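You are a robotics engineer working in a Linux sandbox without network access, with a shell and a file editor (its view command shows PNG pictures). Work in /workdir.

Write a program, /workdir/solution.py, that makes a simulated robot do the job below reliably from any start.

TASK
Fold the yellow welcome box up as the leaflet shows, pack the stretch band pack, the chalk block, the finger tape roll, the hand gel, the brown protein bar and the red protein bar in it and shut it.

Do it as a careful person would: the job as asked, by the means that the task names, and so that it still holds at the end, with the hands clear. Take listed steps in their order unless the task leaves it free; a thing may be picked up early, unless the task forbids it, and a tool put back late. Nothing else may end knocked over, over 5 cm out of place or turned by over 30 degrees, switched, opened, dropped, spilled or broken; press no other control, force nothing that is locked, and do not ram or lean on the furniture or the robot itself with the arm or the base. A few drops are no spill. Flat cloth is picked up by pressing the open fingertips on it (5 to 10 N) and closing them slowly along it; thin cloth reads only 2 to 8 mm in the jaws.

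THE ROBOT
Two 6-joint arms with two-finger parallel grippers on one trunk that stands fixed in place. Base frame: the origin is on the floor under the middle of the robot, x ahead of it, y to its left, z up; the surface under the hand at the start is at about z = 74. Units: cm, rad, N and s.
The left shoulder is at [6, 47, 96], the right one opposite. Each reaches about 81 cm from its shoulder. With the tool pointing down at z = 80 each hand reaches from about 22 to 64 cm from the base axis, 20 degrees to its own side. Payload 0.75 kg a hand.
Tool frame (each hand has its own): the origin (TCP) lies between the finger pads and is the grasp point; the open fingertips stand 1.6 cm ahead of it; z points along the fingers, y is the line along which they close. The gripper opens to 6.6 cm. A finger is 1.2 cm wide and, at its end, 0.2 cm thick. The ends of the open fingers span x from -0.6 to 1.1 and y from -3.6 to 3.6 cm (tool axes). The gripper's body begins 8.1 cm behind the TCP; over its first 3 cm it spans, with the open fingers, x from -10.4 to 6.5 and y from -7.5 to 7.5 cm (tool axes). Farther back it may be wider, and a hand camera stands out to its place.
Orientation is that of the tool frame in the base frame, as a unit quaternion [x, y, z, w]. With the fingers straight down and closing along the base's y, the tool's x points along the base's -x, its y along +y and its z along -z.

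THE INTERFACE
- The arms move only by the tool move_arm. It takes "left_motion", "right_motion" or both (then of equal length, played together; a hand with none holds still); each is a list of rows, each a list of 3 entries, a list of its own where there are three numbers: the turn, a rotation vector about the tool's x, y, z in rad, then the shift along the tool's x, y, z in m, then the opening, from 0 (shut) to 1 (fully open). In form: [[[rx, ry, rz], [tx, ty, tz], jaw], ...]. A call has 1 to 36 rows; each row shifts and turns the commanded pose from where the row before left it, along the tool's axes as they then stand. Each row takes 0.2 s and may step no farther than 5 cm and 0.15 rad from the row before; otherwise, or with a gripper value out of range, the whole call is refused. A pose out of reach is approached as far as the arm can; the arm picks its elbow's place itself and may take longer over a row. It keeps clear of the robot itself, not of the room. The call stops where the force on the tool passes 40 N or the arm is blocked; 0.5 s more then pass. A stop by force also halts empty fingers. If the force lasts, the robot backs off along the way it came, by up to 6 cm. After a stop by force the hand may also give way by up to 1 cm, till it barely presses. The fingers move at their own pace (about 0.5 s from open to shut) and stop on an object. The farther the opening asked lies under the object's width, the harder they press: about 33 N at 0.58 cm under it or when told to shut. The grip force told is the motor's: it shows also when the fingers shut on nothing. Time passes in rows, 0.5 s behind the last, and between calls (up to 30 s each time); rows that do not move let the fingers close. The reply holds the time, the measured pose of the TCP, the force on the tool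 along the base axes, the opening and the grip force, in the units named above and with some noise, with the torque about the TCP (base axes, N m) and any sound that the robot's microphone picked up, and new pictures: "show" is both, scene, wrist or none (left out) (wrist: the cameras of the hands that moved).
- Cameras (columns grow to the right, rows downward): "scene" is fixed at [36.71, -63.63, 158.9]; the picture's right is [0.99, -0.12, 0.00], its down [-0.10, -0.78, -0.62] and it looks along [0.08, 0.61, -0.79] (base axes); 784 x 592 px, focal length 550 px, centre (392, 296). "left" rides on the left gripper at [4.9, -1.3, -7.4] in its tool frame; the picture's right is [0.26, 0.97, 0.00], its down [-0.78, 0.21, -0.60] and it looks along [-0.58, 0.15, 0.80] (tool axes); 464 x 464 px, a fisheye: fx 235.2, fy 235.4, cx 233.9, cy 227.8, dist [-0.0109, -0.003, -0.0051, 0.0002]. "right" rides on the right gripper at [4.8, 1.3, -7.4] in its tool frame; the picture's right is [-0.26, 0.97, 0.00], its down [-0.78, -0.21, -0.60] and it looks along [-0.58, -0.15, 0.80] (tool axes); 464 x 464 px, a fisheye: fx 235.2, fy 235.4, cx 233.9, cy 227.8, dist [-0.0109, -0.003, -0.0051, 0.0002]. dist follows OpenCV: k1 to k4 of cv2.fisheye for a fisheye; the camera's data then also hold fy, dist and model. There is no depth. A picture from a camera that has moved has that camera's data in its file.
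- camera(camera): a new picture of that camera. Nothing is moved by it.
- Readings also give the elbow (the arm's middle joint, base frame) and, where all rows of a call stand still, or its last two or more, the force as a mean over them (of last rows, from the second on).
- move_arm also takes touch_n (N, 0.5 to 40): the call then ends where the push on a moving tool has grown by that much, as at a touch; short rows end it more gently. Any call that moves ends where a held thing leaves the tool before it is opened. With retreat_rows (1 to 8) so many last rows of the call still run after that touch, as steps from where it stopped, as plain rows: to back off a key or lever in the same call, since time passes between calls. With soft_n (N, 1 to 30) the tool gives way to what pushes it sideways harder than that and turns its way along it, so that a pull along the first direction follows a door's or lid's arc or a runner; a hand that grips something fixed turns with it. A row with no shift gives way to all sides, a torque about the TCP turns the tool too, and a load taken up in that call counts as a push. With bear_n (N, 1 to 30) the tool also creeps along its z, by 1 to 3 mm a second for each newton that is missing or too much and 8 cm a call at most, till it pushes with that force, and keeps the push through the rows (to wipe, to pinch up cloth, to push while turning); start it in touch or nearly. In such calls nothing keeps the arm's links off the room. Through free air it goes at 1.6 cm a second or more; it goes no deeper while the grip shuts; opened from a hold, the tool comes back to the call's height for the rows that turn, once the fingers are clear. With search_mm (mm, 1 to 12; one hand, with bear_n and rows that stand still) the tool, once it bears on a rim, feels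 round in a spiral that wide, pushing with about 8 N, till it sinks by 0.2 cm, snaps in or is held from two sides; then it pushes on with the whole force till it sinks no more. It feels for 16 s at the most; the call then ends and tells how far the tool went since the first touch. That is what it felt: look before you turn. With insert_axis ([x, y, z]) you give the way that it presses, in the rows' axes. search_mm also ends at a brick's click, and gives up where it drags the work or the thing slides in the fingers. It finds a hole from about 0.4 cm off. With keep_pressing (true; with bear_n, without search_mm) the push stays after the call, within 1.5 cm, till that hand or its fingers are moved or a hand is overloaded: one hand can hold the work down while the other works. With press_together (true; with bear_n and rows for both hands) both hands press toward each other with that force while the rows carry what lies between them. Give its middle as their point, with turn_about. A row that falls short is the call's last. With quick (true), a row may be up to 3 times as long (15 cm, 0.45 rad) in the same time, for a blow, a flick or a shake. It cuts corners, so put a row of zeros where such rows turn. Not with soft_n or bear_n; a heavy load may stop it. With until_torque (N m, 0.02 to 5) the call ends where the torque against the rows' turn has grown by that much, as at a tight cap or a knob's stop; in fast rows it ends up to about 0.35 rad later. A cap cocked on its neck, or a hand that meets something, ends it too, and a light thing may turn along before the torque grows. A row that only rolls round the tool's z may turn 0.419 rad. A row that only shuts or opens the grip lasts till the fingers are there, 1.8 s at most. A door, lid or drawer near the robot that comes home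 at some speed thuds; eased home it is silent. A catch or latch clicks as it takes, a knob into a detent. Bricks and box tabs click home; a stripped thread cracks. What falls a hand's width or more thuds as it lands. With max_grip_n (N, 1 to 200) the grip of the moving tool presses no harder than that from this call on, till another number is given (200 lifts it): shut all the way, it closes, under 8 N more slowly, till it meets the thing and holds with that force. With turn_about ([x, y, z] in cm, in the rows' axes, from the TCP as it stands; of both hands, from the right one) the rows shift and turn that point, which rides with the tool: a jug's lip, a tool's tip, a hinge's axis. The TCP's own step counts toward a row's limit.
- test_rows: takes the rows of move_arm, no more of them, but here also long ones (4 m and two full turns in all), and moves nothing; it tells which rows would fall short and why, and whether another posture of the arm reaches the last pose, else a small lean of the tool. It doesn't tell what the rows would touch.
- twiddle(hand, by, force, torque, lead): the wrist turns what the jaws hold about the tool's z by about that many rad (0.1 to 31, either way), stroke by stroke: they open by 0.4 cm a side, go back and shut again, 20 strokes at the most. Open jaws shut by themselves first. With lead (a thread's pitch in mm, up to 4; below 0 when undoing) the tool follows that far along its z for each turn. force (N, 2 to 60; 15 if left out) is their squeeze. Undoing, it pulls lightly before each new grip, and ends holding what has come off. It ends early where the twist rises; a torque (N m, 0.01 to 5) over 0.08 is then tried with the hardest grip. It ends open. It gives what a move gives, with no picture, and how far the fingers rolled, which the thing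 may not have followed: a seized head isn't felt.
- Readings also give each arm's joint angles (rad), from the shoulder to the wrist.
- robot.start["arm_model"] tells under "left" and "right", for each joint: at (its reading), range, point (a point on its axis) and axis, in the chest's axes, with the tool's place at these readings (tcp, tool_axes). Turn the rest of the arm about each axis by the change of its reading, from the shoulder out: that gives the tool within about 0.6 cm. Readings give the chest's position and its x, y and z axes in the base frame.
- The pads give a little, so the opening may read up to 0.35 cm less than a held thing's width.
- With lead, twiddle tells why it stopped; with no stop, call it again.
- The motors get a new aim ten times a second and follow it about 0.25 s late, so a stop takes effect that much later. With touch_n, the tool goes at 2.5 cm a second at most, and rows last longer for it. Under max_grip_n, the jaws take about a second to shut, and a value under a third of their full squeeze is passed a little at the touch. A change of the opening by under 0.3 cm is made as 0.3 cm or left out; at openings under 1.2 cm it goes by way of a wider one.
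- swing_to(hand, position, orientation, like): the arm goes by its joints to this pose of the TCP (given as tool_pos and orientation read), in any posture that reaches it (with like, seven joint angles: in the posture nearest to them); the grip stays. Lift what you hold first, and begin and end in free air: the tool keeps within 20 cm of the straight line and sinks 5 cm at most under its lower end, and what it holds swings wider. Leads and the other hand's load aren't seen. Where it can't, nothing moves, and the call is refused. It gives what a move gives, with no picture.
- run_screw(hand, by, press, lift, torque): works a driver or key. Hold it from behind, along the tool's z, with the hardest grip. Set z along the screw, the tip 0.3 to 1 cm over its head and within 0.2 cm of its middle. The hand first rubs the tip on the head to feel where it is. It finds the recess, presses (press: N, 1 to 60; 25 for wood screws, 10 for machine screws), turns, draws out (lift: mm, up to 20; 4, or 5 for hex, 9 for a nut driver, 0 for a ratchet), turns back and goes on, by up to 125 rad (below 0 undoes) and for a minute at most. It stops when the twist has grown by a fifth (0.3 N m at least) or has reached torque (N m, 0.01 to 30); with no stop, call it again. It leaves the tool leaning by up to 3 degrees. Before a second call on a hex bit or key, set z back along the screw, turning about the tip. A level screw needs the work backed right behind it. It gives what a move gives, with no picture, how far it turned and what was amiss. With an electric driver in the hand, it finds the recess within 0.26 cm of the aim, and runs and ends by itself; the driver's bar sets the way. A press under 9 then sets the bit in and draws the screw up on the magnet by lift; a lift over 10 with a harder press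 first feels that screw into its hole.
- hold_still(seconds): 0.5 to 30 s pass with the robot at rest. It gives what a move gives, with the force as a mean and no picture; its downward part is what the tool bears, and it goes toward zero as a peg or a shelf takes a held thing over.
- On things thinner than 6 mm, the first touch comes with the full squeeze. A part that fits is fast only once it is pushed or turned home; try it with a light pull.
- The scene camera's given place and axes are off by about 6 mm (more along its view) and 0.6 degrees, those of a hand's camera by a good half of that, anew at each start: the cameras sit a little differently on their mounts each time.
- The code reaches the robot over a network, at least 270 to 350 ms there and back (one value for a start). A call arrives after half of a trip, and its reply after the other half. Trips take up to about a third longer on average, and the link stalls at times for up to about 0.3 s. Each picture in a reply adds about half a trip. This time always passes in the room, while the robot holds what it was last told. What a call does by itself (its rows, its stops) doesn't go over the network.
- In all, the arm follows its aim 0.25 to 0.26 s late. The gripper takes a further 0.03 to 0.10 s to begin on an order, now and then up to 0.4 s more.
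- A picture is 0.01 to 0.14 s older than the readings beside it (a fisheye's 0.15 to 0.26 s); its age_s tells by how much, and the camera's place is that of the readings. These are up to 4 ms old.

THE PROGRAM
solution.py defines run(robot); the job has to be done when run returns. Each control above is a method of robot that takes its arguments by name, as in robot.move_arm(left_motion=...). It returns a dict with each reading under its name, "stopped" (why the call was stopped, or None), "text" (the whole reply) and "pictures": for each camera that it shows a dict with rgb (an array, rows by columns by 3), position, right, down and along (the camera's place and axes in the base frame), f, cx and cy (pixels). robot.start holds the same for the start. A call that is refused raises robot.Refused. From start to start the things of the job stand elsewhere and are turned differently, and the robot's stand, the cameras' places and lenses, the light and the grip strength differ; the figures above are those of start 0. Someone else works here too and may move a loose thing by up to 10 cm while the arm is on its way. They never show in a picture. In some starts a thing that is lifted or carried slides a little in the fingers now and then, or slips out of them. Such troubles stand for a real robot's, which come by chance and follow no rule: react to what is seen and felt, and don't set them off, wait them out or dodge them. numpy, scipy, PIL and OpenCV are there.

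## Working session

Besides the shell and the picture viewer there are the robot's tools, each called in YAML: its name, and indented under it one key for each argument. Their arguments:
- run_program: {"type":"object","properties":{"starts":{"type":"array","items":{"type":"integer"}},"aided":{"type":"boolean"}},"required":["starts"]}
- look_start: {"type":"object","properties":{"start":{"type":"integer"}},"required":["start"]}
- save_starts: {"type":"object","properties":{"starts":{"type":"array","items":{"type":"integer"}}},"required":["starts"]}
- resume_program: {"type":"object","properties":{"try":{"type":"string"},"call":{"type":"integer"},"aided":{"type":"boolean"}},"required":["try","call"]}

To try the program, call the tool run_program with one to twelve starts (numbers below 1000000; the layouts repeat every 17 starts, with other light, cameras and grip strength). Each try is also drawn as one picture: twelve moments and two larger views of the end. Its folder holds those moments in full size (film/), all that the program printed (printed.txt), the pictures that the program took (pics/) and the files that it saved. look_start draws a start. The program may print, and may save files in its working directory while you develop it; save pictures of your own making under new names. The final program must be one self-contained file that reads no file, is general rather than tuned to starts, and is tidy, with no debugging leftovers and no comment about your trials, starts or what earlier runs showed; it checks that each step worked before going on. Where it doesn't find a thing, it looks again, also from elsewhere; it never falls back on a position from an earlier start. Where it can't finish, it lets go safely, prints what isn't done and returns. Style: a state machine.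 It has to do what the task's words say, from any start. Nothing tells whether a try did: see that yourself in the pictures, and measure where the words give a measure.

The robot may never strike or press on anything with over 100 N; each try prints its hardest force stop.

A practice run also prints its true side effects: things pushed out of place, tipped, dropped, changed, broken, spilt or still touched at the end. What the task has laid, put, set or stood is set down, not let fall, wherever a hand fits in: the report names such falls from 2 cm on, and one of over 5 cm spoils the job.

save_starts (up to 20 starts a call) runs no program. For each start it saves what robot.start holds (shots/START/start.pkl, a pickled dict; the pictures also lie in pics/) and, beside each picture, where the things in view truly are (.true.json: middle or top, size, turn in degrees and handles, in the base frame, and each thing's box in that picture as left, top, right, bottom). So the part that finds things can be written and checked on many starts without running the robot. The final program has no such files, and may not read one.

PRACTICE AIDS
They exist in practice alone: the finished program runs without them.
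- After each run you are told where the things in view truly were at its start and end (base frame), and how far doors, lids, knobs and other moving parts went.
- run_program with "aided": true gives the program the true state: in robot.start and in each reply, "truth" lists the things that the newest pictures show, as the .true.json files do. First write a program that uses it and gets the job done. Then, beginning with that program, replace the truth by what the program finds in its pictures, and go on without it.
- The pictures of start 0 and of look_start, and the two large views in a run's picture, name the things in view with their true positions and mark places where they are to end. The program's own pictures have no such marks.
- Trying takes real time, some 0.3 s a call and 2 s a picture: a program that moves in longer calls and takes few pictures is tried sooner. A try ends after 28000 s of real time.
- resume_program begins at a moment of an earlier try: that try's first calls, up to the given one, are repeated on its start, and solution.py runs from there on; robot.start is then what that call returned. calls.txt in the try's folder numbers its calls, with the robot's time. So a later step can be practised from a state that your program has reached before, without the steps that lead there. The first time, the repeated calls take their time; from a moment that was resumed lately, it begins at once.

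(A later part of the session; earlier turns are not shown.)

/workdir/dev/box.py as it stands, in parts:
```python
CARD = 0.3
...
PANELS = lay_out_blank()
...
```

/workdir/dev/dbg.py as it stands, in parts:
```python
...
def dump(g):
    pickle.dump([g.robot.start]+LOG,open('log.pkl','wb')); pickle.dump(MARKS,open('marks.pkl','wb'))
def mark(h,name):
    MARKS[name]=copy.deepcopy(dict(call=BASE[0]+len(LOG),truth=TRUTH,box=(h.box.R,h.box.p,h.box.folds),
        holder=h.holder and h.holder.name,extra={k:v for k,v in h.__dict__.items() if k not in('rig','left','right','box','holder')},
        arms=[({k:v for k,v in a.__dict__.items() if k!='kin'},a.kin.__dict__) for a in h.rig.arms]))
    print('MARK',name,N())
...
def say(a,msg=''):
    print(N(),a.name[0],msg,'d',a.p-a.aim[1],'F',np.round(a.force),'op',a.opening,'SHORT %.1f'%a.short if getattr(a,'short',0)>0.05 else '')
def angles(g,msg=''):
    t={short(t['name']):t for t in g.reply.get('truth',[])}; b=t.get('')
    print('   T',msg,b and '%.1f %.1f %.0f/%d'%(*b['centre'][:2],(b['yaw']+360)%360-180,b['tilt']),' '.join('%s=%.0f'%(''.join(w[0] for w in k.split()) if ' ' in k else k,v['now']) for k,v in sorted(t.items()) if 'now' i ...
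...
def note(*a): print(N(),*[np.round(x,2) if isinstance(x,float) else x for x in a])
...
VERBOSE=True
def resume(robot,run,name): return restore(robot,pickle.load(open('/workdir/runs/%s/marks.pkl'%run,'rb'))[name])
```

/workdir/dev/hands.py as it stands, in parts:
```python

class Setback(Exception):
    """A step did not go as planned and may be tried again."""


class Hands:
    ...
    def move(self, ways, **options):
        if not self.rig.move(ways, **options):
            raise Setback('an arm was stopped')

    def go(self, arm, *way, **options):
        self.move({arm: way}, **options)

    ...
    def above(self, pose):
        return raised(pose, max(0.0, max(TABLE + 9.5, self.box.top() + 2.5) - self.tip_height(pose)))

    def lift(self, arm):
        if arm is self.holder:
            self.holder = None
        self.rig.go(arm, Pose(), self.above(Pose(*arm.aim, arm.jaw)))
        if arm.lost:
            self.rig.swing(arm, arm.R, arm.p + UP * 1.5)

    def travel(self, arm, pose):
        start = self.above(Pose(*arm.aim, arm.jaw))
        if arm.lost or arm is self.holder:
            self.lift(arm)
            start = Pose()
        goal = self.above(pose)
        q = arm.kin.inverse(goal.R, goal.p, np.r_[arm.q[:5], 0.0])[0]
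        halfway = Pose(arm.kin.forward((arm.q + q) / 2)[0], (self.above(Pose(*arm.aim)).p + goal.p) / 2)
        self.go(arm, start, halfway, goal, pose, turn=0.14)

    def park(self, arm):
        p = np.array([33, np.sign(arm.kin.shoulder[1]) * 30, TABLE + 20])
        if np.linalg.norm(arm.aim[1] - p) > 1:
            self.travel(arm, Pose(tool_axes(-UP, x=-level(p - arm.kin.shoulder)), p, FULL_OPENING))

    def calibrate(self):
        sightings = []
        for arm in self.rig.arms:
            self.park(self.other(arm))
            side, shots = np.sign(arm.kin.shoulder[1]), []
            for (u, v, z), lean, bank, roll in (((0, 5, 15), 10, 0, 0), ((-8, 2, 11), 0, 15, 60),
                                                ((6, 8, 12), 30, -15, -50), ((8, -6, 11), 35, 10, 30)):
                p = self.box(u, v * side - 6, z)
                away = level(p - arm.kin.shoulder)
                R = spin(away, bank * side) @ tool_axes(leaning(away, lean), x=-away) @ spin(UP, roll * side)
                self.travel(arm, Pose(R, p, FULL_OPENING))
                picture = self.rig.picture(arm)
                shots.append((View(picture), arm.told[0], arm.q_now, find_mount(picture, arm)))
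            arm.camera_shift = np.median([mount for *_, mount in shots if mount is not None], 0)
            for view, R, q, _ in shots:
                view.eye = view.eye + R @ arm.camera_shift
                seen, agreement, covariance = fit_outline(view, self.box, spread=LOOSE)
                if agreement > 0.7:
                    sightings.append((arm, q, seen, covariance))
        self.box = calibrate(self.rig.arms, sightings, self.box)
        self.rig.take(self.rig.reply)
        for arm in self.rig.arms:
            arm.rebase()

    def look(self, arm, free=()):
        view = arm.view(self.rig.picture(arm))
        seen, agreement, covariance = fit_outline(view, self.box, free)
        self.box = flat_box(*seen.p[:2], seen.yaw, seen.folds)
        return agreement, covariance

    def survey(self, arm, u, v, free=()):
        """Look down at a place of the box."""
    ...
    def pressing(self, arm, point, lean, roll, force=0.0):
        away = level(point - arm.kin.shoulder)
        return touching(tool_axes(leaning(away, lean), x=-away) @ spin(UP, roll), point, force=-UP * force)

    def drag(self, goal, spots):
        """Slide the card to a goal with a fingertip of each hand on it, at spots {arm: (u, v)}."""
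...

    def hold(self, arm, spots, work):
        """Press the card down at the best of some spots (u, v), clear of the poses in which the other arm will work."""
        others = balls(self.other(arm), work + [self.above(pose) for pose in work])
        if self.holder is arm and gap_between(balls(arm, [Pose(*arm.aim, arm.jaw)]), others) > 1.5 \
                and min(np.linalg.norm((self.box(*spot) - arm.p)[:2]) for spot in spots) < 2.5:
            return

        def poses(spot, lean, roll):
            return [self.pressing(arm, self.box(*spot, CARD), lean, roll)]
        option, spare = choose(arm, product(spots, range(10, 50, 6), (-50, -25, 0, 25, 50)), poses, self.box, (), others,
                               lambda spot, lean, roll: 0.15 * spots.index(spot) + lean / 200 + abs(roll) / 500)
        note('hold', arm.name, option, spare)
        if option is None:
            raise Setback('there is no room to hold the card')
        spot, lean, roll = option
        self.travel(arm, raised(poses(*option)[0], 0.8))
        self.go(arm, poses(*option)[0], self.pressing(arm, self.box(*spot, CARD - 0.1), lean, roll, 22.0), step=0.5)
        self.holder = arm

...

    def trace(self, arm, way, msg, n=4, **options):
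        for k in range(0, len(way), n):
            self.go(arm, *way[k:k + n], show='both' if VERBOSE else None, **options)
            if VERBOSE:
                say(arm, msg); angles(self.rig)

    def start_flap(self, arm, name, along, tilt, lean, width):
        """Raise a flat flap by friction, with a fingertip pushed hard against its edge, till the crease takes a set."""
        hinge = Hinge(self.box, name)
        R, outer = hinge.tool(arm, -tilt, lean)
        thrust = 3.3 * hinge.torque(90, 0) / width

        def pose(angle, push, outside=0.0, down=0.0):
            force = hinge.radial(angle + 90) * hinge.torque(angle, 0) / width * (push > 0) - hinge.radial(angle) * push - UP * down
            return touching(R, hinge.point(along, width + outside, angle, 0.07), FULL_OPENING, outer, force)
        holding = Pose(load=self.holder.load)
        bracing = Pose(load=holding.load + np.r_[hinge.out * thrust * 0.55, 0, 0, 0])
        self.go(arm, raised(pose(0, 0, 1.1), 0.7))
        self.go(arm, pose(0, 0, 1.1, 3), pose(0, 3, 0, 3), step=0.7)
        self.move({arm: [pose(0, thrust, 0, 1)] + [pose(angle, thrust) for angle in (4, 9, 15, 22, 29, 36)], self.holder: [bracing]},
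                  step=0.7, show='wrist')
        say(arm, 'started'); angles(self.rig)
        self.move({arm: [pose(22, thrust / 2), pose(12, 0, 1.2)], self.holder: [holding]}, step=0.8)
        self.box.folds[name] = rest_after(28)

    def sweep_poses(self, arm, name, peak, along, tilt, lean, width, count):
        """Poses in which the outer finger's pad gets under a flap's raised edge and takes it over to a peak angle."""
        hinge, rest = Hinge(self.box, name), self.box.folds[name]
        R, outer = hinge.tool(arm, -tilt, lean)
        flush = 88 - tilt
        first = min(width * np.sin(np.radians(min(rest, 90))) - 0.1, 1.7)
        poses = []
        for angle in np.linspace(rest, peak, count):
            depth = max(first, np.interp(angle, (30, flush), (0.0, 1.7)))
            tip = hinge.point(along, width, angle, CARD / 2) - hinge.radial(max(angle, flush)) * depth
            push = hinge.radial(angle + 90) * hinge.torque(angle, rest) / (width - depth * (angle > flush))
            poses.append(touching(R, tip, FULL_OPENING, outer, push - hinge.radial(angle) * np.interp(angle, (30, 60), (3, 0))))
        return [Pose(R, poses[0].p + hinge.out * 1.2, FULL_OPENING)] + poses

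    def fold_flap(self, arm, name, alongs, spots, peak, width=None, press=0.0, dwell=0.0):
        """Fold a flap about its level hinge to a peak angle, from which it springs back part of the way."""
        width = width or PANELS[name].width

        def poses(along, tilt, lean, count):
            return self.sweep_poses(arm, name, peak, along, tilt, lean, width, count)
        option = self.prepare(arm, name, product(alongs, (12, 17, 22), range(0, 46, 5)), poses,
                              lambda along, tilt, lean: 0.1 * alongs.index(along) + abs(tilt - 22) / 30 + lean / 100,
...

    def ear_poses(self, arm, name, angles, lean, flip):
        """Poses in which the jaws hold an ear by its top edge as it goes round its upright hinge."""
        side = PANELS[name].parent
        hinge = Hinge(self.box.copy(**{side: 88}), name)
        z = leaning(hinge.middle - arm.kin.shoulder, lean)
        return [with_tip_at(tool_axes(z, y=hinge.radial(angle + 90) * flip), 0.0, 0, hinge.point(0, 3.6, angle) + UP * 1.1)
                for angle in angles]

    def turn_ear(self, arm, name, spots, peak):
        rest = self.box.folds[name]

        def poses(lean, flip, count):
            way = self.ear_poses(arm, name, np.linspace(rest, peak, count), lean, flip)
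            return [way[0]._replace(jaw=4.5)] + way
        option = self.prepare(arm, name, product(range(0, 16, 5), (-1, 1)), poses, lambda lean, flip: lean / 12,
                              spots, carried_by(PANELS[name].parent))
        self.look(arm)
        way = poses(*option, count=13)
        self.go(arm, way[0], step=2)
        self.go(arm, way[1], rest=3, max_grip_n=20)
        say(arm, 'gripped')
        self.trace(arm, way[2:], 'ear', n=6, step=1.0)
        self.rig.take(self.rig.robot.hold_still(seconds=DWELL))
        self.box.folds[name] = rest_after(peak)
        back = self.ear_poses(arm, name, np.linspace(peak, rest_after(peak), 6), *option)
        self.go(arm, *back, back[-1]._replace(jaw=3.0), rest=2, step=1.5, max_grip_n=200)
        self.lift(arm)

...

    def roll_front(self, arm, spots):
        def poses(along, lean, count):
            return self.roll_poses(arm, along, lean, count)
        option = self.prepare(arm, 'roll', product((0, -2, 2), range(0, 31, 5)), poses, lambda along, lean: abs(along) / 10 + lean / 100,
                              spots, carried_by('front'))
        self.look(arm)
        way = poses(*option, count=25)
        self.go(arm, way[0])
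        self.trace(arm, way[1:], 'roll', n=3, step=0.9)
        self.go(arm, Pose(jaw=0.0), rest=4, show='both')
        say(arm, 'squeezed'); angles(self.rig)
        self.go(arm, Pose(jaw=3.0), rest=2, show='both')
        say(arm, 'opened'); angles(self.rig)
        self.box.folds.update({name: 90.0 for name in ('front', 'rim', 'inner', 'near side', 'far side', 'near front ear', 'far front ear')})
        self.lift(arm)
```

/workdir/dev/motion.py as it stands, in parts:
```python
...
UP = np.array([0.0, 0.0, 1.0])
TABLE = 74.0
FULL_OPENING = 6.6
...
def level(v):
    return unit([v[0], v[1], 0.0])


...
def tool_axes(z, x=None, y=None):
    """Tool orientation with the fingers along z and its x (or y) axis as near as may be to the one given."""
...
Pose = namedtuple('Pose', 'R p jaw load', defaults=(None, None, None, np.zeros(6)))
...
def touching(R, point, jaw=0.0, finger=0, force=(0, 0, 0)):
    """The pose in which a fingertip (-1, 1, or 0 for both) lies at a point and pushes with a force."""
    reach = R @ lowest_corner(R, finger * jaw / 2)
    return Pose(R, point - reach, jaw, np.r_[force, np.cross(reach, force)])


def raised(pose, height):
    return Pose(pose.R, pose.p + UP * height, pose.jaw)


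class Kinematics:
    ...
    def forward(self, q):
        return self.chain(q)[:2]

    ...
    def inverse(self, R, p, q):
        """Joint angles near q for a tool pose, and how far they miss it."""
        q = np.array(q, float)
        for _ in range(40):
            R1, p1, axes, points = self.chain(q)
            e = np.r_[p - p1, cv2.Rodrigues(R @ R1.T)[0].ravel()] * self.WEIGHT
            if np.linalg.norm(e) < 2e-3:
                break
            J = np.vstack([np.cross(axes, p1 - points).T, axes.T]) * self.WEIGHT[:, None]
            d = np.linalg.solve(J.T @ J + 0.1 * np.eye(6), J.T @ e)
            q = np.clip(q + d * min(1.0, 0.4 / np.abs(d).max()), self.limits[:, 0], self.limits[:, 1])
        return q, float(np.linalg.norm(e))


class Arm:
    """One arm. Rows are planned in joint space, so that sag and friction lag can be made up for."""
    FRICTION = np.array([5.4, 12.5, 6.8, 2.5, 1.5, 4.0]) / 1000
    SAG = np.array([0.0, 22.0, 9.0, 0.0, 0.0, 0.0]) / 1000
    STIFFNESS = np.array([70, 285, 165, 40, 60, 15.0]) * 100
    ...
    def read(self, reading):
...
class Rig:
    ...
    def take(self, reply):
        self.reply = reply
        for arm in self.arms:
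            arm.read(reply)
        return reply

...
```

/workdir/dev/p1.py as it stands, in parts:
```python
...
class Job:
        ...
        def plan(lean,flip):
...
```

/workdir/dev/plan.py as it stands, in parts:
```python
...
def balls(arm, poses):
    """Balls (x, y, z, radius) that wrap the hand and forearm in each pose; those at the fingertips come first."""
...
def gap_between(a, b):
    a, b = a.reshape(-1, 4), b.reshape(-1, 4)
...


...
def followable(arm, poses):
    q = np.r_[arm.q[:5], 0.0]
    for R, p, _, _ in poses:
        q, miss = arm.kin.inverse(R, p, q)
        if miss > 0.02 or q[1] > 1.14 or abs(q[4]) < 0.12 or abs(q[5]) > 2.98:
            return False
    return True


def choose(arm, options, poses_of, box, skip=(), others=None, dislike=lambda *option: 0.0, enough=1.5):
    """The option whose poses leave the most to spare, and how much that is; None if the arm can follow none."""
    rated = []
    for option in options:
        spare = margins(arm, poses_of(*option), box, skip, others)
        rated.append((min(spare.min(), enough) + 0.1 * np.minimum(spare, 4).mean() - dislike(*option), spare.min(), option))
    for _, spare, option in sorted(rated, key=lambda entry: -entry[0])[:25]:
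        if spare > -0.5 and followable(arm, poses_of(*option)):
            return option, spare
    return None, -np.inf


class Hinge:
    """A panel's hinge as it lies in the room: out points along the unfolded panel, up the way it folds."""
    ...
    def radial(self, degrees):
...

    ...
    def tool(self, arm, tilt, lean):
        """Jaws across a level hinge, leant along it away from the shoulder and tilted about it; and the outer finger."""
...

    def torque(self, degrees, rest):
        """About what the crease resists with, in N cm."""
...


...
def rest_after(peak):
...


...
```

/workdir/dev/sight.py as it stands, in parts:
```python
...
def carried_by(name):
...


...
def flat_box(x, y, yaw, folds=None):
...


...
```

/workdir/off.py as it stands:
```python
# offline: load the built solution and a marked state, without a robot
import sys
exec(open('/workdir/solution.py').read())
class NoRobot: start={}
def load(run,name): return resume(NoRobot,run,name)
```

View /workdir/v/leaf.png

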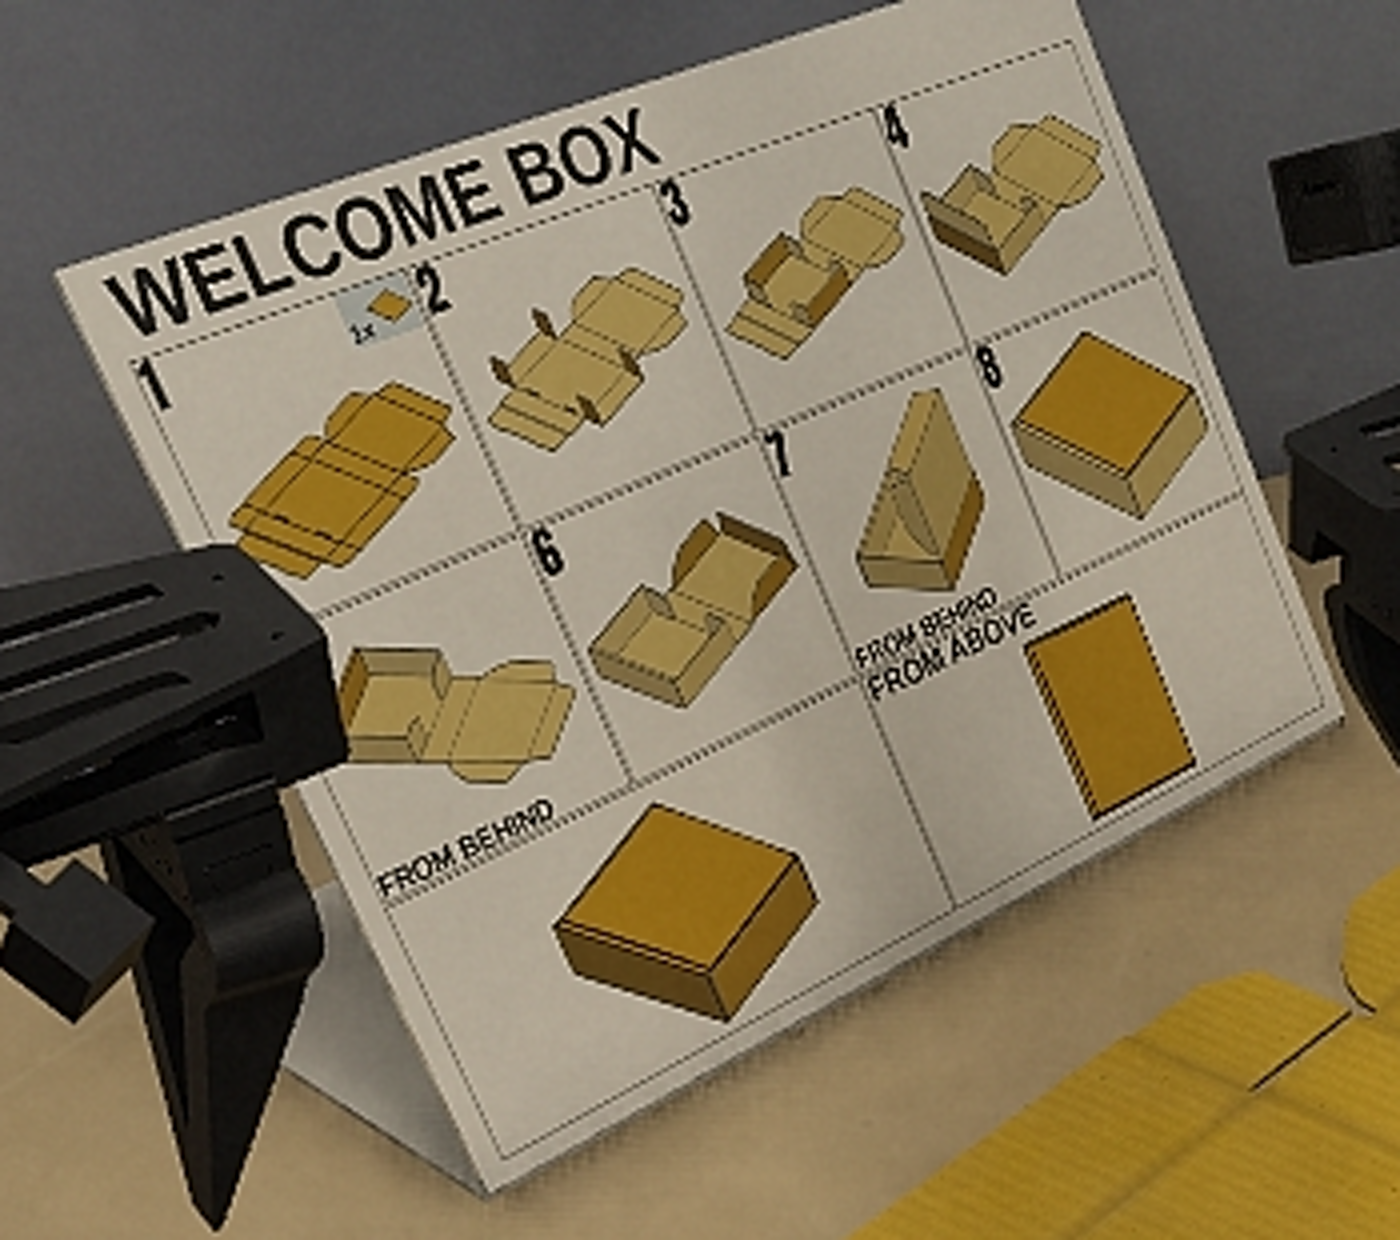

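```bash
cd /workdir && cp dev/hands.py dev/hands_old2.py && python3 - <<'EOF'
import re
s=open('dev/hands.py').read()
a=s.index('    def travel(self'); b=s.index('    def calibrate(self')
s=s[:a]+'''    def travel(self, arm, pose):
        """Go to a pose over the top of everything; the other hand makes room if it is in the way."""
        if arm.lost or arm is self.holder:
            self.lift(arm)
        start, goal = self.above(Pose(*arm.aim, arm.jaw)), self.above(pose)
        q0, q1 = arm.kin.inverse(start.R, start.p, arm.q)[0], arm.kin.solve(goal.R, goal.p)[0]
        stages = np.linspace(0, 1, 3 + int(np.abs(q1 - q0).max() / 0.27))[1:-1]
        way = [start] + [self.above(Pose(*arm.kin.forward(q0 + (q1 - q0) * t), pose.jaw)) for t in stages] + [goal, pose]
        other = self.other(arm)
        if gap_between(balls(arm, way[1:]), balls(other, [Pose(*other.aim, other.jaw)])) < 1.0:
            self.park(other)
        self.go(arm, *way, turn=0.14)

    def park(self, arm):
        p = np.array([33, np.sign(arm.kin.shoulder[1]) * 32, TABLE + 20])
        if np.linalg.norm(arm.aim[1] - p) > 1:
            self.travel(arm, Pose(tool_axes(-UP, x=-level(p - arm.kin.shoulder)), p, FULL_OPENING))

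'''+s[b:]
a=s.index('    def hold(self'); b=s.index('    def trace(self')
s=s[:a]+'''    def hold(self, arm, panel, work, unease):
        """Press a flat panel down, clear of the poses in which the other arm will work, where unease(point) is least."""
        others = balls(self.other(arm), work + [self.above(pose) for pose in work])
        corners = PANELS[panel].outline
        spots = product(*[np.linspace(low + 2.5, high - 2.5, 6) for low, high in zip(corners.min(0), corners.max(0))])
        points = sorted((self.box(*spot, CARD) for spot in spots), key=unease)[:20]
        if self.holder is arm and gap_between(balls(arm, [Pose(*arm.aim, arm.jaw)]), others) > 1.5 \\
                and unease(arm.p + arm.R[:, 2] * 1.6) < unease(points[0]) + 0.3:
            return

        def poses(point, lean, roll):
            return [self.pressing(arm, point, lean, roll)]
        option, spare = choose(arm, product(points, range(10, 50, 7), (-50, -25, 0, 25, 50)), poses, self.box, (), others,
                               lambda point, lean, roll: unease(point) + lean / 200 + abs(roll) / 500)
        note('hold', arm.name, option and ((option[0] - self.box.p) @ self.box.R, option[1:]), spare)
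        if option is None:
            raise Setback('there is no room to hold the card')
        point, lean, roll = option
        self.travel(arm, raised(poses(*option)[0], 0.8))
        self.go(arm, poses(*option)[0], self.pressing(arm, point - UP * 0.1, lean, roll, 22.0), step=0.5)
        self.holder = arm

    def prepare(self, arm, name, options, poses, dislike, skip):
        """Choose how to work on a panel and bring the hand above the start; gives the option and its poses."""
        option, spare = choose(arm, options, lambda *o: poses(*o, count=5), self.box, skip, dislike=dislike)
        note(name, arm.name, option, spare)
        if option is None:
            raise Setback(f'the {name} is out of reach')
        way = poses(*option, count=6)
        self.travel(arm, self.above(way[0]))
        return option, way

'''+s[b:]
a=s.index('    def start_flap(self'); b=s.index('    def ear_poses(self')
s=s[:a]+'''    def start_flap(self, arm, name, along, tilt, lean, width):
        """Raise a flat flap by friction, with a fingertip pushed hard against its edge, till the crease takes a set."""
        hinge = Hinge(self.box, name)
        R, outer = hinge.tool(arm, -tilt, lean)
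        thrust = 3.0 + 2.2 * hinge.torque(90, 0) / width

        def pose(angle, push, outside=0.0, down=0.0):
            force = hinge.radial(angle + 90) * hinge.torque(angle, 0) / width * (push > 0) - hinge.radial(angle) * push - UP * down
            return touching(R, hinge.point(along, width + outside, angle, CARD / 2), FULL_OPENING, outer, force)
        self.go(arm, raised(pose(0, 0, 1.2), 0.7))
        self.go(arm, pose(0, 0, 1.2, 3), pose(0, 6, -0.15, 3), step=0.7, rest=1)
        miss = arm.p - pose(0, 0).p
        felt = miss - hinge.axis * (miss @ hinge.axis)
        note('felt', felt @ hinge.out, felt[2])
        hinge.middle = hinge.middle + felt
        holding = Pose(load=self.holder.load)
        bracing = Pose(load=holding.load + np.r_[hinge.out * thrust * 0.55, 0, 0, 0])
        self.go(arm, pose(0, 0, 0.5, 3), pose(0, 0, 0.5, PRESS), pose(0, PRESS * 0.5, 0, PRESS), step=0.7, rest=1)
        say(arm, 'dug')
        self.move({arm: [pose(0, thrust, 0, 1)] + [pose(angle, thrust) for angle in (4, 9, 15, 22, 29, 36)], self.holder: [bracing]},
                  step=0.7, show='wrist')
        say(arm, 'started'); angles(self.rig)
        self.move({arm: [pose(22, thrust / 2), pose(12, 0, 1.2)], self.holder: [holding]}, step=0.8)
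        self.box.folds[name] = 10.0
        return felt

    def sweep_poses(self, arm, name, peak, along, tilt, lean, width, count):
        """Poses in which the outer finger's pad gets under a flap's raised edge and takes it over to a peak angle."""
        hinge, rest = Hinge(self.box, name), self.box.folds[name]
        R, outer = hinge.tool(arm, -tilt, lean)
        flush = 88 - tilt
        first = min(width * np.sin(np.radians(min(rest, 90))), 1.7)
        poses = []
        for angle in np.linspace(rest, peak, count):
            depth = max(first, np.interp(angle, (30, flush), (0.0, 1.7)))
            tip = hinge.point(along, width, angle, CARD / 2) - hinge.radial(max(angle, flush)) * depth
            push = hinge.radial(angle + 90) * hinge.torque(angle, rest) / (width - depth * (angle > flush))
            poses.append(touching(R, tip, FULL_OPENING, outer, push - hinge.radial(angle) * np.interp(angle, (30, 60), (4, 0))))
        return [Pose(R, poses[0].p + hinge.out * 1.2, FULL_OPENING)] + poses

    def fold_flap(self, arm, name, alongs, panel, peak, width=None, press=0.0, dwell=0.0):
        """Fold a flap about its level hinge to a peak angle, from which it springs back part of the way."""
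        width = width or PANELS[name].width

        def poses(along, tilt, lean, count):
            return self.sweep_poses(arm, name, peak, along, tilt, lean, width, count)
        option, way = self.prepare(arm, name, product(alongs, (10, 15, 20), range(0, 46, 5)), poses,
                                   lambda along, tilt, lean: 0.1 * alongs.index(along) + abs(tilt - TILT) / 20 + lean / 100,
                                   carried_by(name))
        hinge = Hinge(self.box, name)
        self.hold(self.other(arm), panel, way, lambda point: abs((point - hinge.middle) @ hinge.axis - option[0]) / 5)
        self.look(arm)
        felt = self.start_flap(arm, name, *option, width) if self.box.folds[name] < 5 else np.zeros(3)
        way = [pose._replace(p=pose.p + felt) for pose in poses(*option, count=15)]
        self.go(arm, way[0], step=1.5)
        self.trace(arm, way[1:], 'sweep', n=5, step=0.8)
        if press:
            self.go(arm, Pose(load=arm.load * (1 + press / np.linalg.norm(arm.load[:3]))), show='wrist'); angles(self.rig, 'pressed')
        if dwell:
            self.rig.take(self.rig.robot.hold_still(seconds=dwell))
        self.box.folds[name] = max(self.box.folds[name], rest_after(peak))
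        back = poses(*option, count=5)[:0:-1]
        self.go(arm, *[raised(pose, 0.3) for pose in back], step=1.5)
        self.lift(arm)

'''+s[b:]
s=s.replace('''    def turn_ear(self, arm, name, spots, peak):''','''    def turn_ear(self, arm, name, peak):''')
s=s.replace('''        option = self.prepare(arm, name, product(range(0, 16, 5), (-1, 1)), poses, lambda lean, flip: lean / 12,
                              spots, carried_by(PANELS[name].parent))
''','''        option, way = self.prepare(arm, name, product(range(0, 16, 5), (-1, 1)), poses, lambda lean, flip: lean / 12,
                                   carried_by(PANELS[name].parent))
        self.hold(self.other(arm), 'base', way, lambda point: np.linalg.norm((point - self.box.p)[:2]) / 20)
''')
s=s.replace('''    def roll_front(self, arm, spots):''','''    def roll_front(self, arm):''')
s=s.replace('''        option = self.prepare(arm, 'roll', product((0, -2, 2), range(0, 31, 5)), poses, lambda along, lean: abs(along) / 10 + lean / 100,
                              spots, carried_by('front'))
''','''        option, way = self.prepare(arm, 'roll', product((0, -2, 2), range(0, 31, 5)), poses,
                                   lambda along, lean: abs(along) / 10 + lean / 100, carried_by('front'))
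        self.hold(self.other(arm), 'base', way, lambda point: abs((point - self.box.p) @ self.box.R[:, 0]) / 5)
''')
s=s.replace("class Setback","PRESS, TILT = 22.0, 10\n\n\nclass Setback")
open('dev/hands.py','w').write(s)
s=open('dev/motion.py').read()
s=s.replace('''        return q, float(np.linalg.norm(e))
''','''        return q, float(np.linalg.norm(e))

    def solve(self, R, p):
        """Joint angles for a tool pose in the usual posture, elbow up and wrist bent down."""
        x, y, _ = p - R[:, 2] * 20 - self.shoulder
        return self.inverse(R, p, [np.arctan2(y, x) * self.axes[0, 2], 0.6, 1.0, 0.0, 1.3, 0.0])
''')
open('dev/motion.py','w').write(s)
s=open('dev/plan.py').read()
s=s.replace("    q = np.r_[arm.q[:5], 0.0]\n","    q = arm.kin.solve(*poses[0][:2])[0]\n")
open('dev/plan.py','w').write(s)
EOF
cat > dev/e9.py <<'EOF'
def place(h,x,y,yaw,spots):
    for k in range(3):
        if np.linalg.norm(h.box.p[:2]-[x,y])<1.2 and abs(h.box.yaw-yaw)<4: break
        h.drag(flat_box(x,y,yaw,h.box.folds),spots); h.survey(h.right,0,-10)
def run(robot):
    h=resume(robot,'018_start0','placed'); g=h.rig; L,R=g.arms
    try:
        h.fold_flap(R,'far side',[3,5,0],'base',143,press=6,dwell=10); h.look(R); mark(h,'far')
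        h.fold_flap(L,'near side',[3,5,0],'base',143,press=6,dwell=10); h.look(L); mark(h,'near')
    finally: dump(g)
EOF
./mk.sh motion.py box.py sight.py plan.py hands.py dbg.py e9.py; python3 - <<'EOF'
exec(open('/workdir/off.py').read())
h=load('018_start0','placed')
for a in h.rig.arms:
    print(a.kin.axes[0], a.q, a.kin.solve(*a.aim))
EOF
```

```text
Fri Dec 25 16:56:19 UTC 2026
[ 0.  0. -1.] [ 0.56 -0.05  2.04 -0.    1.15 -0.  ] (array([ 0.56, -0.05,  2.04, -0.  ,  1.15, -0.  ]), 6.477579752346832e-07)
[0. 0. 1.] [ 0.62  0.17  2.12 -0.01  0.68  0.06] (array([ 0.62,  0.17,  2.12, -0.01,  0.68,  0.06]), 2.9235735271362656e-06)
```

resume_program:
  try: "018_start0"
  call: 35
  aided: true

```text
start 0: the program crashed; ended at 149 s after 21 calls; force stops 0; side effects: none; picture: runs/026_start0/film.png
truly, at the start (base frame, cm): yellow welcome box middle [43.5, -4.7, 74.1], turned 175.0 degrees; stretch band pack middle [49.8, 33.3, 75.0], turned 0.0 degrees; yellow welcome box inside top [43.4, -4.9, 74.3], turned 175.0 degrees; chalk block middle [46.4, 23.7, 75.1], turned -64.0 degrees; finger tape roll middle [63.5, 34.5, 75.2], turned -74.0 degrees; hand gel middle [57.1, 26.1, 75.0], turned -20.0 degrees; brown protein bar middle [32.9, 22.7, 74.9], turned -3.0 degrees; red protein bar middle [36.6, 33.2, 74.9], turned -24.0 degrees; yellow welcome box right side middle [30.1, -3.5, 74.1], turned to 0.0 degrees (shut 90.0, open 0.0); yellow welcome box right front ear middle [31.2, 7.7, 74.1], turned to -0.0 degrees (shut 90.0, open 0.0); yellow welcome box right back ear middle [29.1, -14.7, 74.1], turned to 0.0 degrees (shut 90.0, open 0.0); yellow welcome box front wall middle [44.6, 6.6, 74.1], turned to -0.0 degrees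 (shut 90.0, open 0.0); yellow welcome box wall top middle [44.8, 9.7, 74.1], turned to -0.0 degrees (shut 90.0, open 0.0); small yellow plate middle [56.5, 40.5, 78.6], turned 0.0 degrees; medium green plate middle [56.5, 44.9, 79.6], turned 0.0 degrees; yellow welcome box inner wall middle [45.1, 12.7, 74.1], turned to -0.0 degrees (shut 90.0, open 0.0)
truly, at the end (base frame, cm): yellow welcome box middle [43.1, -5.2, 74.1], turned 164.0 degrees; stretch band pack middle [49.8, 33.3, 75.0], turned 0.0 degrees; yellow welcome box inside top [43.0, -5.4, 74.3], turned 164.0 degrees; chalk block middle [46.4, 23.7, 75.1], turned -64.0 degrees; finger tape roll middle [63.5, 34.5, 75.2], turned -74.0 degrees; hand gel middle [57.1, 26.1, 75.0], turned -20.0 degrees; brown protein bar middle [32.9, 22.7, 74.9], turned -3.0 degrees; red protein bar middle [36.6, 33.2, 74.9], turned -24.0 degrees; yellow welcome box left side middle [53.5, -8.2, 76.9], turned to 85.3 degrees (shut 90.0, open 0.0); yellow welcome box left back ear middle [50.7, -19.1, 76.9], turned to -7.7 degrees (shut 90.0, open 0.0); yellow welcome box right side middle [30.2, -1.4, 74.2], turned to 0.2 degrees (shut 90.0, open 0.0); yellow welcome box right front ear middle [33.4, 9.4, 74.2], turned to 0.0 degrees (shut 90.0, open 0.0); yellow welcome box back wall middle [39.9, -16.2, 74.2], turned to 0.0 degrees (shut 90.0, open 0.0); yellow welcome box left front ear middle [57.0, 2.4, 76.9], turned to -7.7 degrees (shut 90.0, open 0.0); yellow welcome box right back ear middle [27.1, -12.3, 74.2], turned to 0.1 degrees (shut 90.0, open 0.0); yellow welcome box front wall middle [46.3, 5.8, 74.2], turned to 0.0 degrees (shut 90.0, open 0.0)
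truly, parts that move: yellow welcome box right side turns from 90 (shut) to 0 (open) degrees: 0 at the start, 0 to 0.2 on the way, 0.2 at the end; yellow welcome box right front ear turns from 90 (shut) to 0 (open) degrees: -0 at the start, -0 to -0 on the way, 0 at the end; yellow welcome box right back ear turns from 90 (shut) to 0 (open) degrees: 0 at the start, 0 to 0.1 on the way, 0.1 at the end; yellow welcome box front wall turns from 90 (shut) to 0 (open) degrees: -0 at the start, -0 to -0 on the way, 0 at the end; yellow welcome box wall top turns from 90 (shut) to 0 (open) degrees: -0 at the start, -0 to 0.1 on the way, 0.1 at the end; yellow welcome box inner wall turns from 90 (shut) to 0 (open) degrees: -0 at the start, -0 to -0 on the way, -0 at the end; yellow welcome box lid turns from 90 (shut) to 0 (open) degrees: 0 at the start, 0 to 0 on the way, 0 at the end; yellow welcome box back wall turns from 90 (shut) to 0 (open) degrees: -0 at the start, -0 to 0.1 on the way, 0 at the end
#35 far side right (3, 10, 30) 2.16
#36 hold left (array([-8.15, -3.69,  0.3 ]), (17, 25)) 2.47
   V [43.13 -5.59] -16.0 q 1.00 {} sd [0.08 0.24] [0.3]   T  43.4 -5.1 -16/0 
#41 felt -0.14 0.02
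#42 r dug d [-0.3  -0.39 -0.03] F [22.  2. 12.] op 6.61 
#43 r started d [-0.17 -0.38 -0.17] F [18. -0. -0.] op 6.6 
   T  43.2 -5.2 -16/0 fs=34
#46 r sweep d [-0.22  0.15 -0.25] F [14.  6. -5.] op 6.6 
   T  43.1 -5.1 -16/0 fs=48
#47 r sweep d [-0.28  0.19  0.32] F [11.  2. -0.] op 6.6 
   T  43.1 -5.1 -16/0 fs=97
#48 r sweep d [-0.08  0.18  0.51] F [9. 2. 4.] op 6.6 
   T  43.1 -5.1 -16/0 fbe=-2 ffe=-2 fs=136
   T pressed 43.1 -5.1 -16/0 fbe=-8 ffe=-8 fs=139
   V [42.79 -5.56] -16.7 q 0.92 {} sd [0.11 0.26] [0.6]   T  43.1 -5.2 -16/0 fbe=-8 ffe=-8 fs=85
MARK far #53
#53 near side left (3, 10, 0) 1.5
#55 hold right (array([ 8.15, -1.23,  0.3 ]), (45, 50)) 1.64
#56 as the arm can: row 20 (row 20: the arm can't take that pose from this posture; short by 2.7 cm and 0.017 rad)
Traceback (most recent call last):
  File "solution.py", line 1061, in run
    h.fold_flap(L,'near side',[3,5,0],'base',143,press=6,dwell=10); h.look(L); mark(h,'near')
    ~~~~~~~~~~~^^^^^^^^^^^^^^^^^^^^^^^^^^^^^^^^^^^^^^^^^^^^^^^^^^^
  File "solution.py", line 911, in fold_flap
    self.hold(self.other(arm), panel, way, lambda point: abs((point - hinge.middle) @ hinge.axis - option[0]) / 5)
    ~~~~~~~~~^^^^^^^^^^^^^^^^^^^^^^^^^^^^^^^^^^^^^^^^^^^^^^^^^^^^^^^^^^^^^^^^^^^^^^^^^^^^^^^^^^^^^^^^^^^^^^^^^^^^^
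  File "solution.py", line 841, in hold
    self.travel(arm, raised(poses(*option)[0], 0.8))
    ~~~~~~~~~~~^^^^^^^^^^^^^^^^^^^^^^^^^^^^^^^^^^^^^
  File "solution.py", line 749, in travel
    self.go(arm, *way, turn=0.14)
    ~~~~~~~^^^^^^^^^^^^^^^^^^^^^^
  File "solution.py", line 723, in go
    self.move({arm: way}, **options)
    ~~~~~~~~~^^^^^^^^^^^^^^^^^^^^^^^
  File "solution.py", line 720, in move
    raise Setback('an arm was stopped')
<run_path>.Setback: an arm was stopped
```

```bash
cd /workdir && python3 - <<'EOF'
exec(open('/workdir/off.py').read())
log=pickle.load(open('runs/026_start0/log.pkl','rb'))
for e in log[-3:]:
    print(e['text'][:900]); print()
h=load('026_start0','far'); R=h.right
print(R.kin.limits)
e=log[-1]
print(e['aim']['right'][1], e['cmd']['right'][1])
p=h.pressing(R,h.box(8.15,-1.23,.3),45,50)
print(R.kin.solve(p.R,p.p), R.kin.solve(p.R,h.above(p).p), p.p)
EOF
```

```text
time_s: 141.5
left_tool_pos: [33.97, -6.88, 85.58]
left_orientation: [0.671, 0.728, -0.058, 0.128]
left_wrist_force: [-0.2, -0.2, -3.1]
left_torque: [-0.07, 0.0, -0.02]
left_opening: 0.0
left_gripper_force: 26.2
left_joint angles: [1.084, 0.824, 0.0, 0.993, 0.026, 1.045, -0.415]
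left_elbow: [18.2, 23.99, 112.0]
right_tool_pos: [50.55, -10.34, 85.88]
right_orientation: [-0.544, 0.795, 0.217, 0.156]
right_wrist_force: [0.0, 0.5, -3.8]
right_torque: [0.0, -0.07, 0.04]
right_opening: 6.58
right_gripper_force: 0.0
right_joint angles: [0.536, 0.709, 0.0, 1.271, 0.574, 0.939, -0.958]
right_elbow: [26.7, -34.69, 114.88]
left joints allow a turn about the tool's z of: [2.618, -3.491]
chest position: [-0.01, -0.0, 95.99]
chest axes: [[1.0, 0.0, 0.0], [0.0, 1.0, 0.0], [0.0, 0.0, 1.0]]

time_s: 143.6
left_tool_pos: [29.9, 1.49, 85.57]
left_orientation: [0.785, 0.616, 0.04, 0.058]
left_wrist_force: [4.1, -8.5, -2.0]
left_torque: [-0.03, 0.06, 0.07]
left_opening: 6.6
left_gripper_force: 0.0
left_joint angles: [1.127, 0.606, 0.0, 1.375, -0.119, 1.068, -0.632]
left_elbow: [15.4, 27.19, 117.29]
right_tool_pos: [50.58, -10.32, 85.98]
right_orientation: [-0.544, 0.795, 0.218, 0.157]
right_wrist_force: [1.0, 0.1, -2.8]
right_torque: [0.06, -0.05, 0.03]
right_opening: 6.58
right_gripper_force: 0.1
right_joint angles: [0.536, 0.707, 0.0, 1.271, 0.574, 0.939, -0.958]
right_elbow: [26.7, -34.69, 114.88]
left joints allow a turn about the tool's z of: [2.269, -3.665]
chest position: [-0.01, -0.0, 95.99]
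chest axes: [[1.0, 0.0, 0.0], [0.0, 1.0, 0.0], [0.0, 0.0, 1.0]]

time_s: 149.1
left_tool_pos: [29.85, 1.52, 85.61]
left_orientation: [0.785, 0.615, 0.04, 0.058]
left_wrist_force: [3.5, -6.9, -2.1]
left_torque: [0.0, 0.05, 0.11]
left_opening: 6.6
left_gripper_force: 0.1
left_joint angles: [1.127, 0.602, 0.0, 1.379, -0.119, 1.068, -0.632]
left_elbow: [15.4, 27.19, 117.29]
right_tool_pos: [50.1, -9.28, 83.15]
right_orientation: [0.093, 0.916, 0.284, 0.269]
right_wrist_force: [-0.2, -0.7, 1.7]
right_torque: [0.03, -0.05, 0.0]
right_opening: 0.0
right_gripper_force: 25.0
right_joint angles: [0.707, 0.595, 0.0, 1.728, 0.169, 0.016, 0.742]
right_elbow: [22.51, -32.9, 117.52]
right hand out of reach, approached as far as the arm can: row 20 (row 20: the arm can't take that pose from this posture; short by 2.7 cm and 0.017 rad)
right joints allow a turn about the tool's z of: [4.363, -4.712]
chest position: [-0.01, -0.0, 95.99]
chest axes: [[1.0, 0.0, 0.0], [0

[[-3.05  3.05]
 [-1.82  1.22]
 [ 0.03  3.11]
 [-3.05  3.05]
 [-1.83  2.2 ]
 [-3.05  3.05]]
[ 50.17 -10.08  76.66] [50.4  -8.53 78.16]
(array([ 0.69,  0.76,  1.72, -0.1 , -0.12,  0.96]), 3.6804616793892947e-05) (array([0.69, 0.51, 1.72, 0.1 , 0.13, 0.76]), 0.0003298679887752895) [ 50.17 -10.08  75.86]
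```

View /workdir/runs/026_start0/film.png

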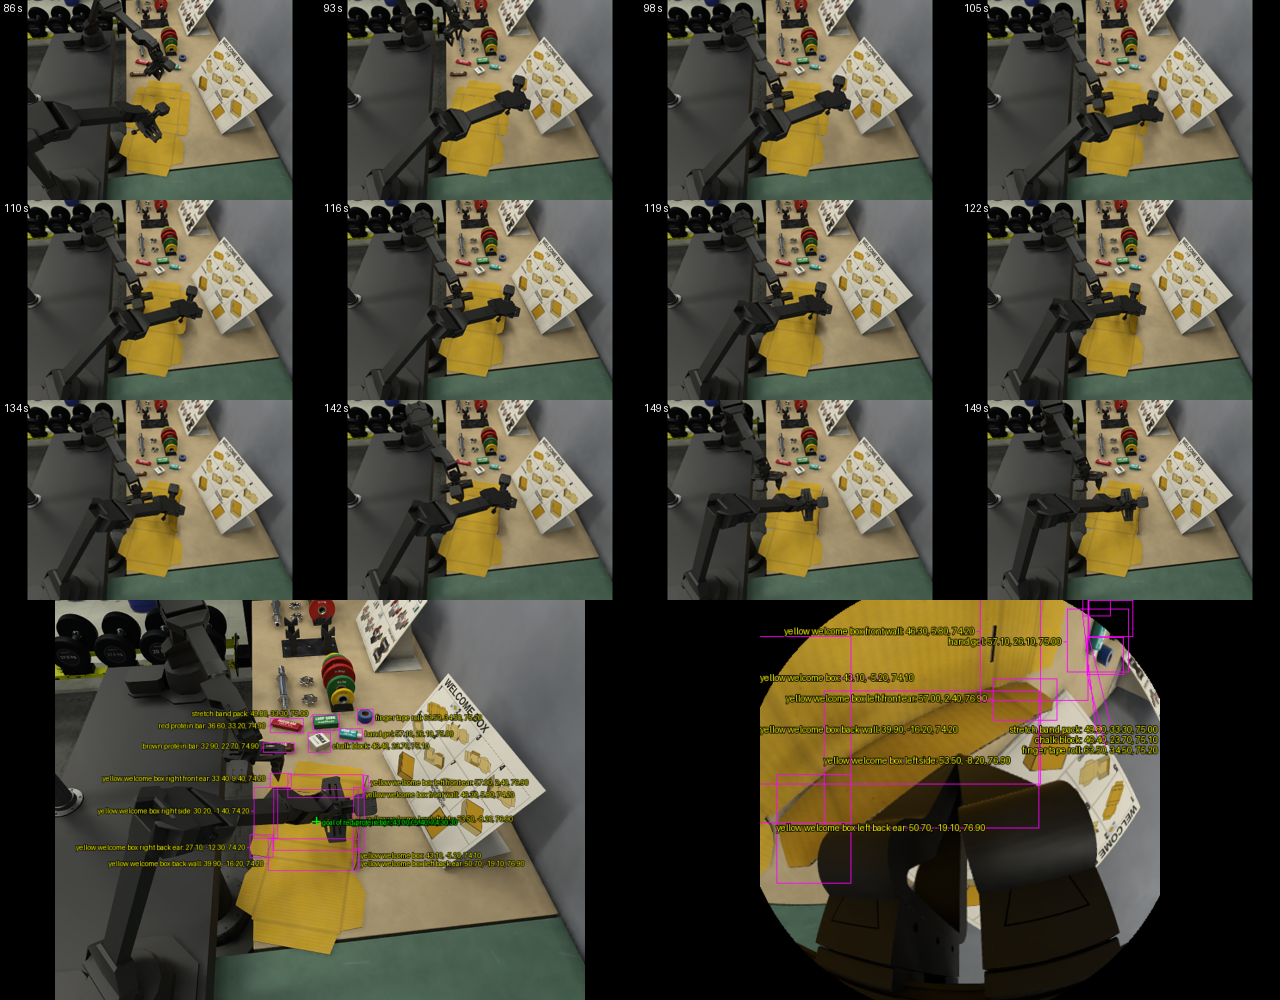

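```bash
cd /workdir && python3 - <<'EOF'
s=open('dev/plan.py').read()
s=s.replace("abs(q[4]) < 0.12","q[4] < 0.22").replace("key=lambda entry: -entry[0])[:25]:","key=lambda entry: -entry[0])[:150]:")
open('dev/plan.py','w').write(s)
EOF
cat > dev/e9.py <<'EOF'
def place(h,x,y,yaw,spots):
    for k in range(3):
        if np.linalg.norm(h.box.p[:2]-[x,y])<1.2 and abs(h.box.yaw-yaw)<4: break
        h.drag(flat_box(x,y,yaw,h.box.folds),spots); h.survey(h.right,0,-10)
def run(robot):
    h=resume(robot,'026_start0','far'); g=h.rig; L,R=g.arms
    try:
        h.fold_flap(L,'near side',[3,5,0],'base',143,press=6,dwell=10); h.look(L); mark(h,'near')
        place(h,38,-6.5,11,{L:(-3,12),R:(0,-22)}); mark(h,'moved')
        global VERBOSE; VERBOSE=False
        for A,n in ((R,'far back ear'),(R,'near back ear'),(L,'far front ear'),(L,'near front ear')):
            h.turn_ear(A,n,150); h.look(A); mark(h,n)
    finally: dump(g)
EOF
./mk.sh motion.py box.py sight.py plan.py hands.py dbg.py e9.py
```

```text
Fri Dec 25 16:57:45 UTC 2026
```

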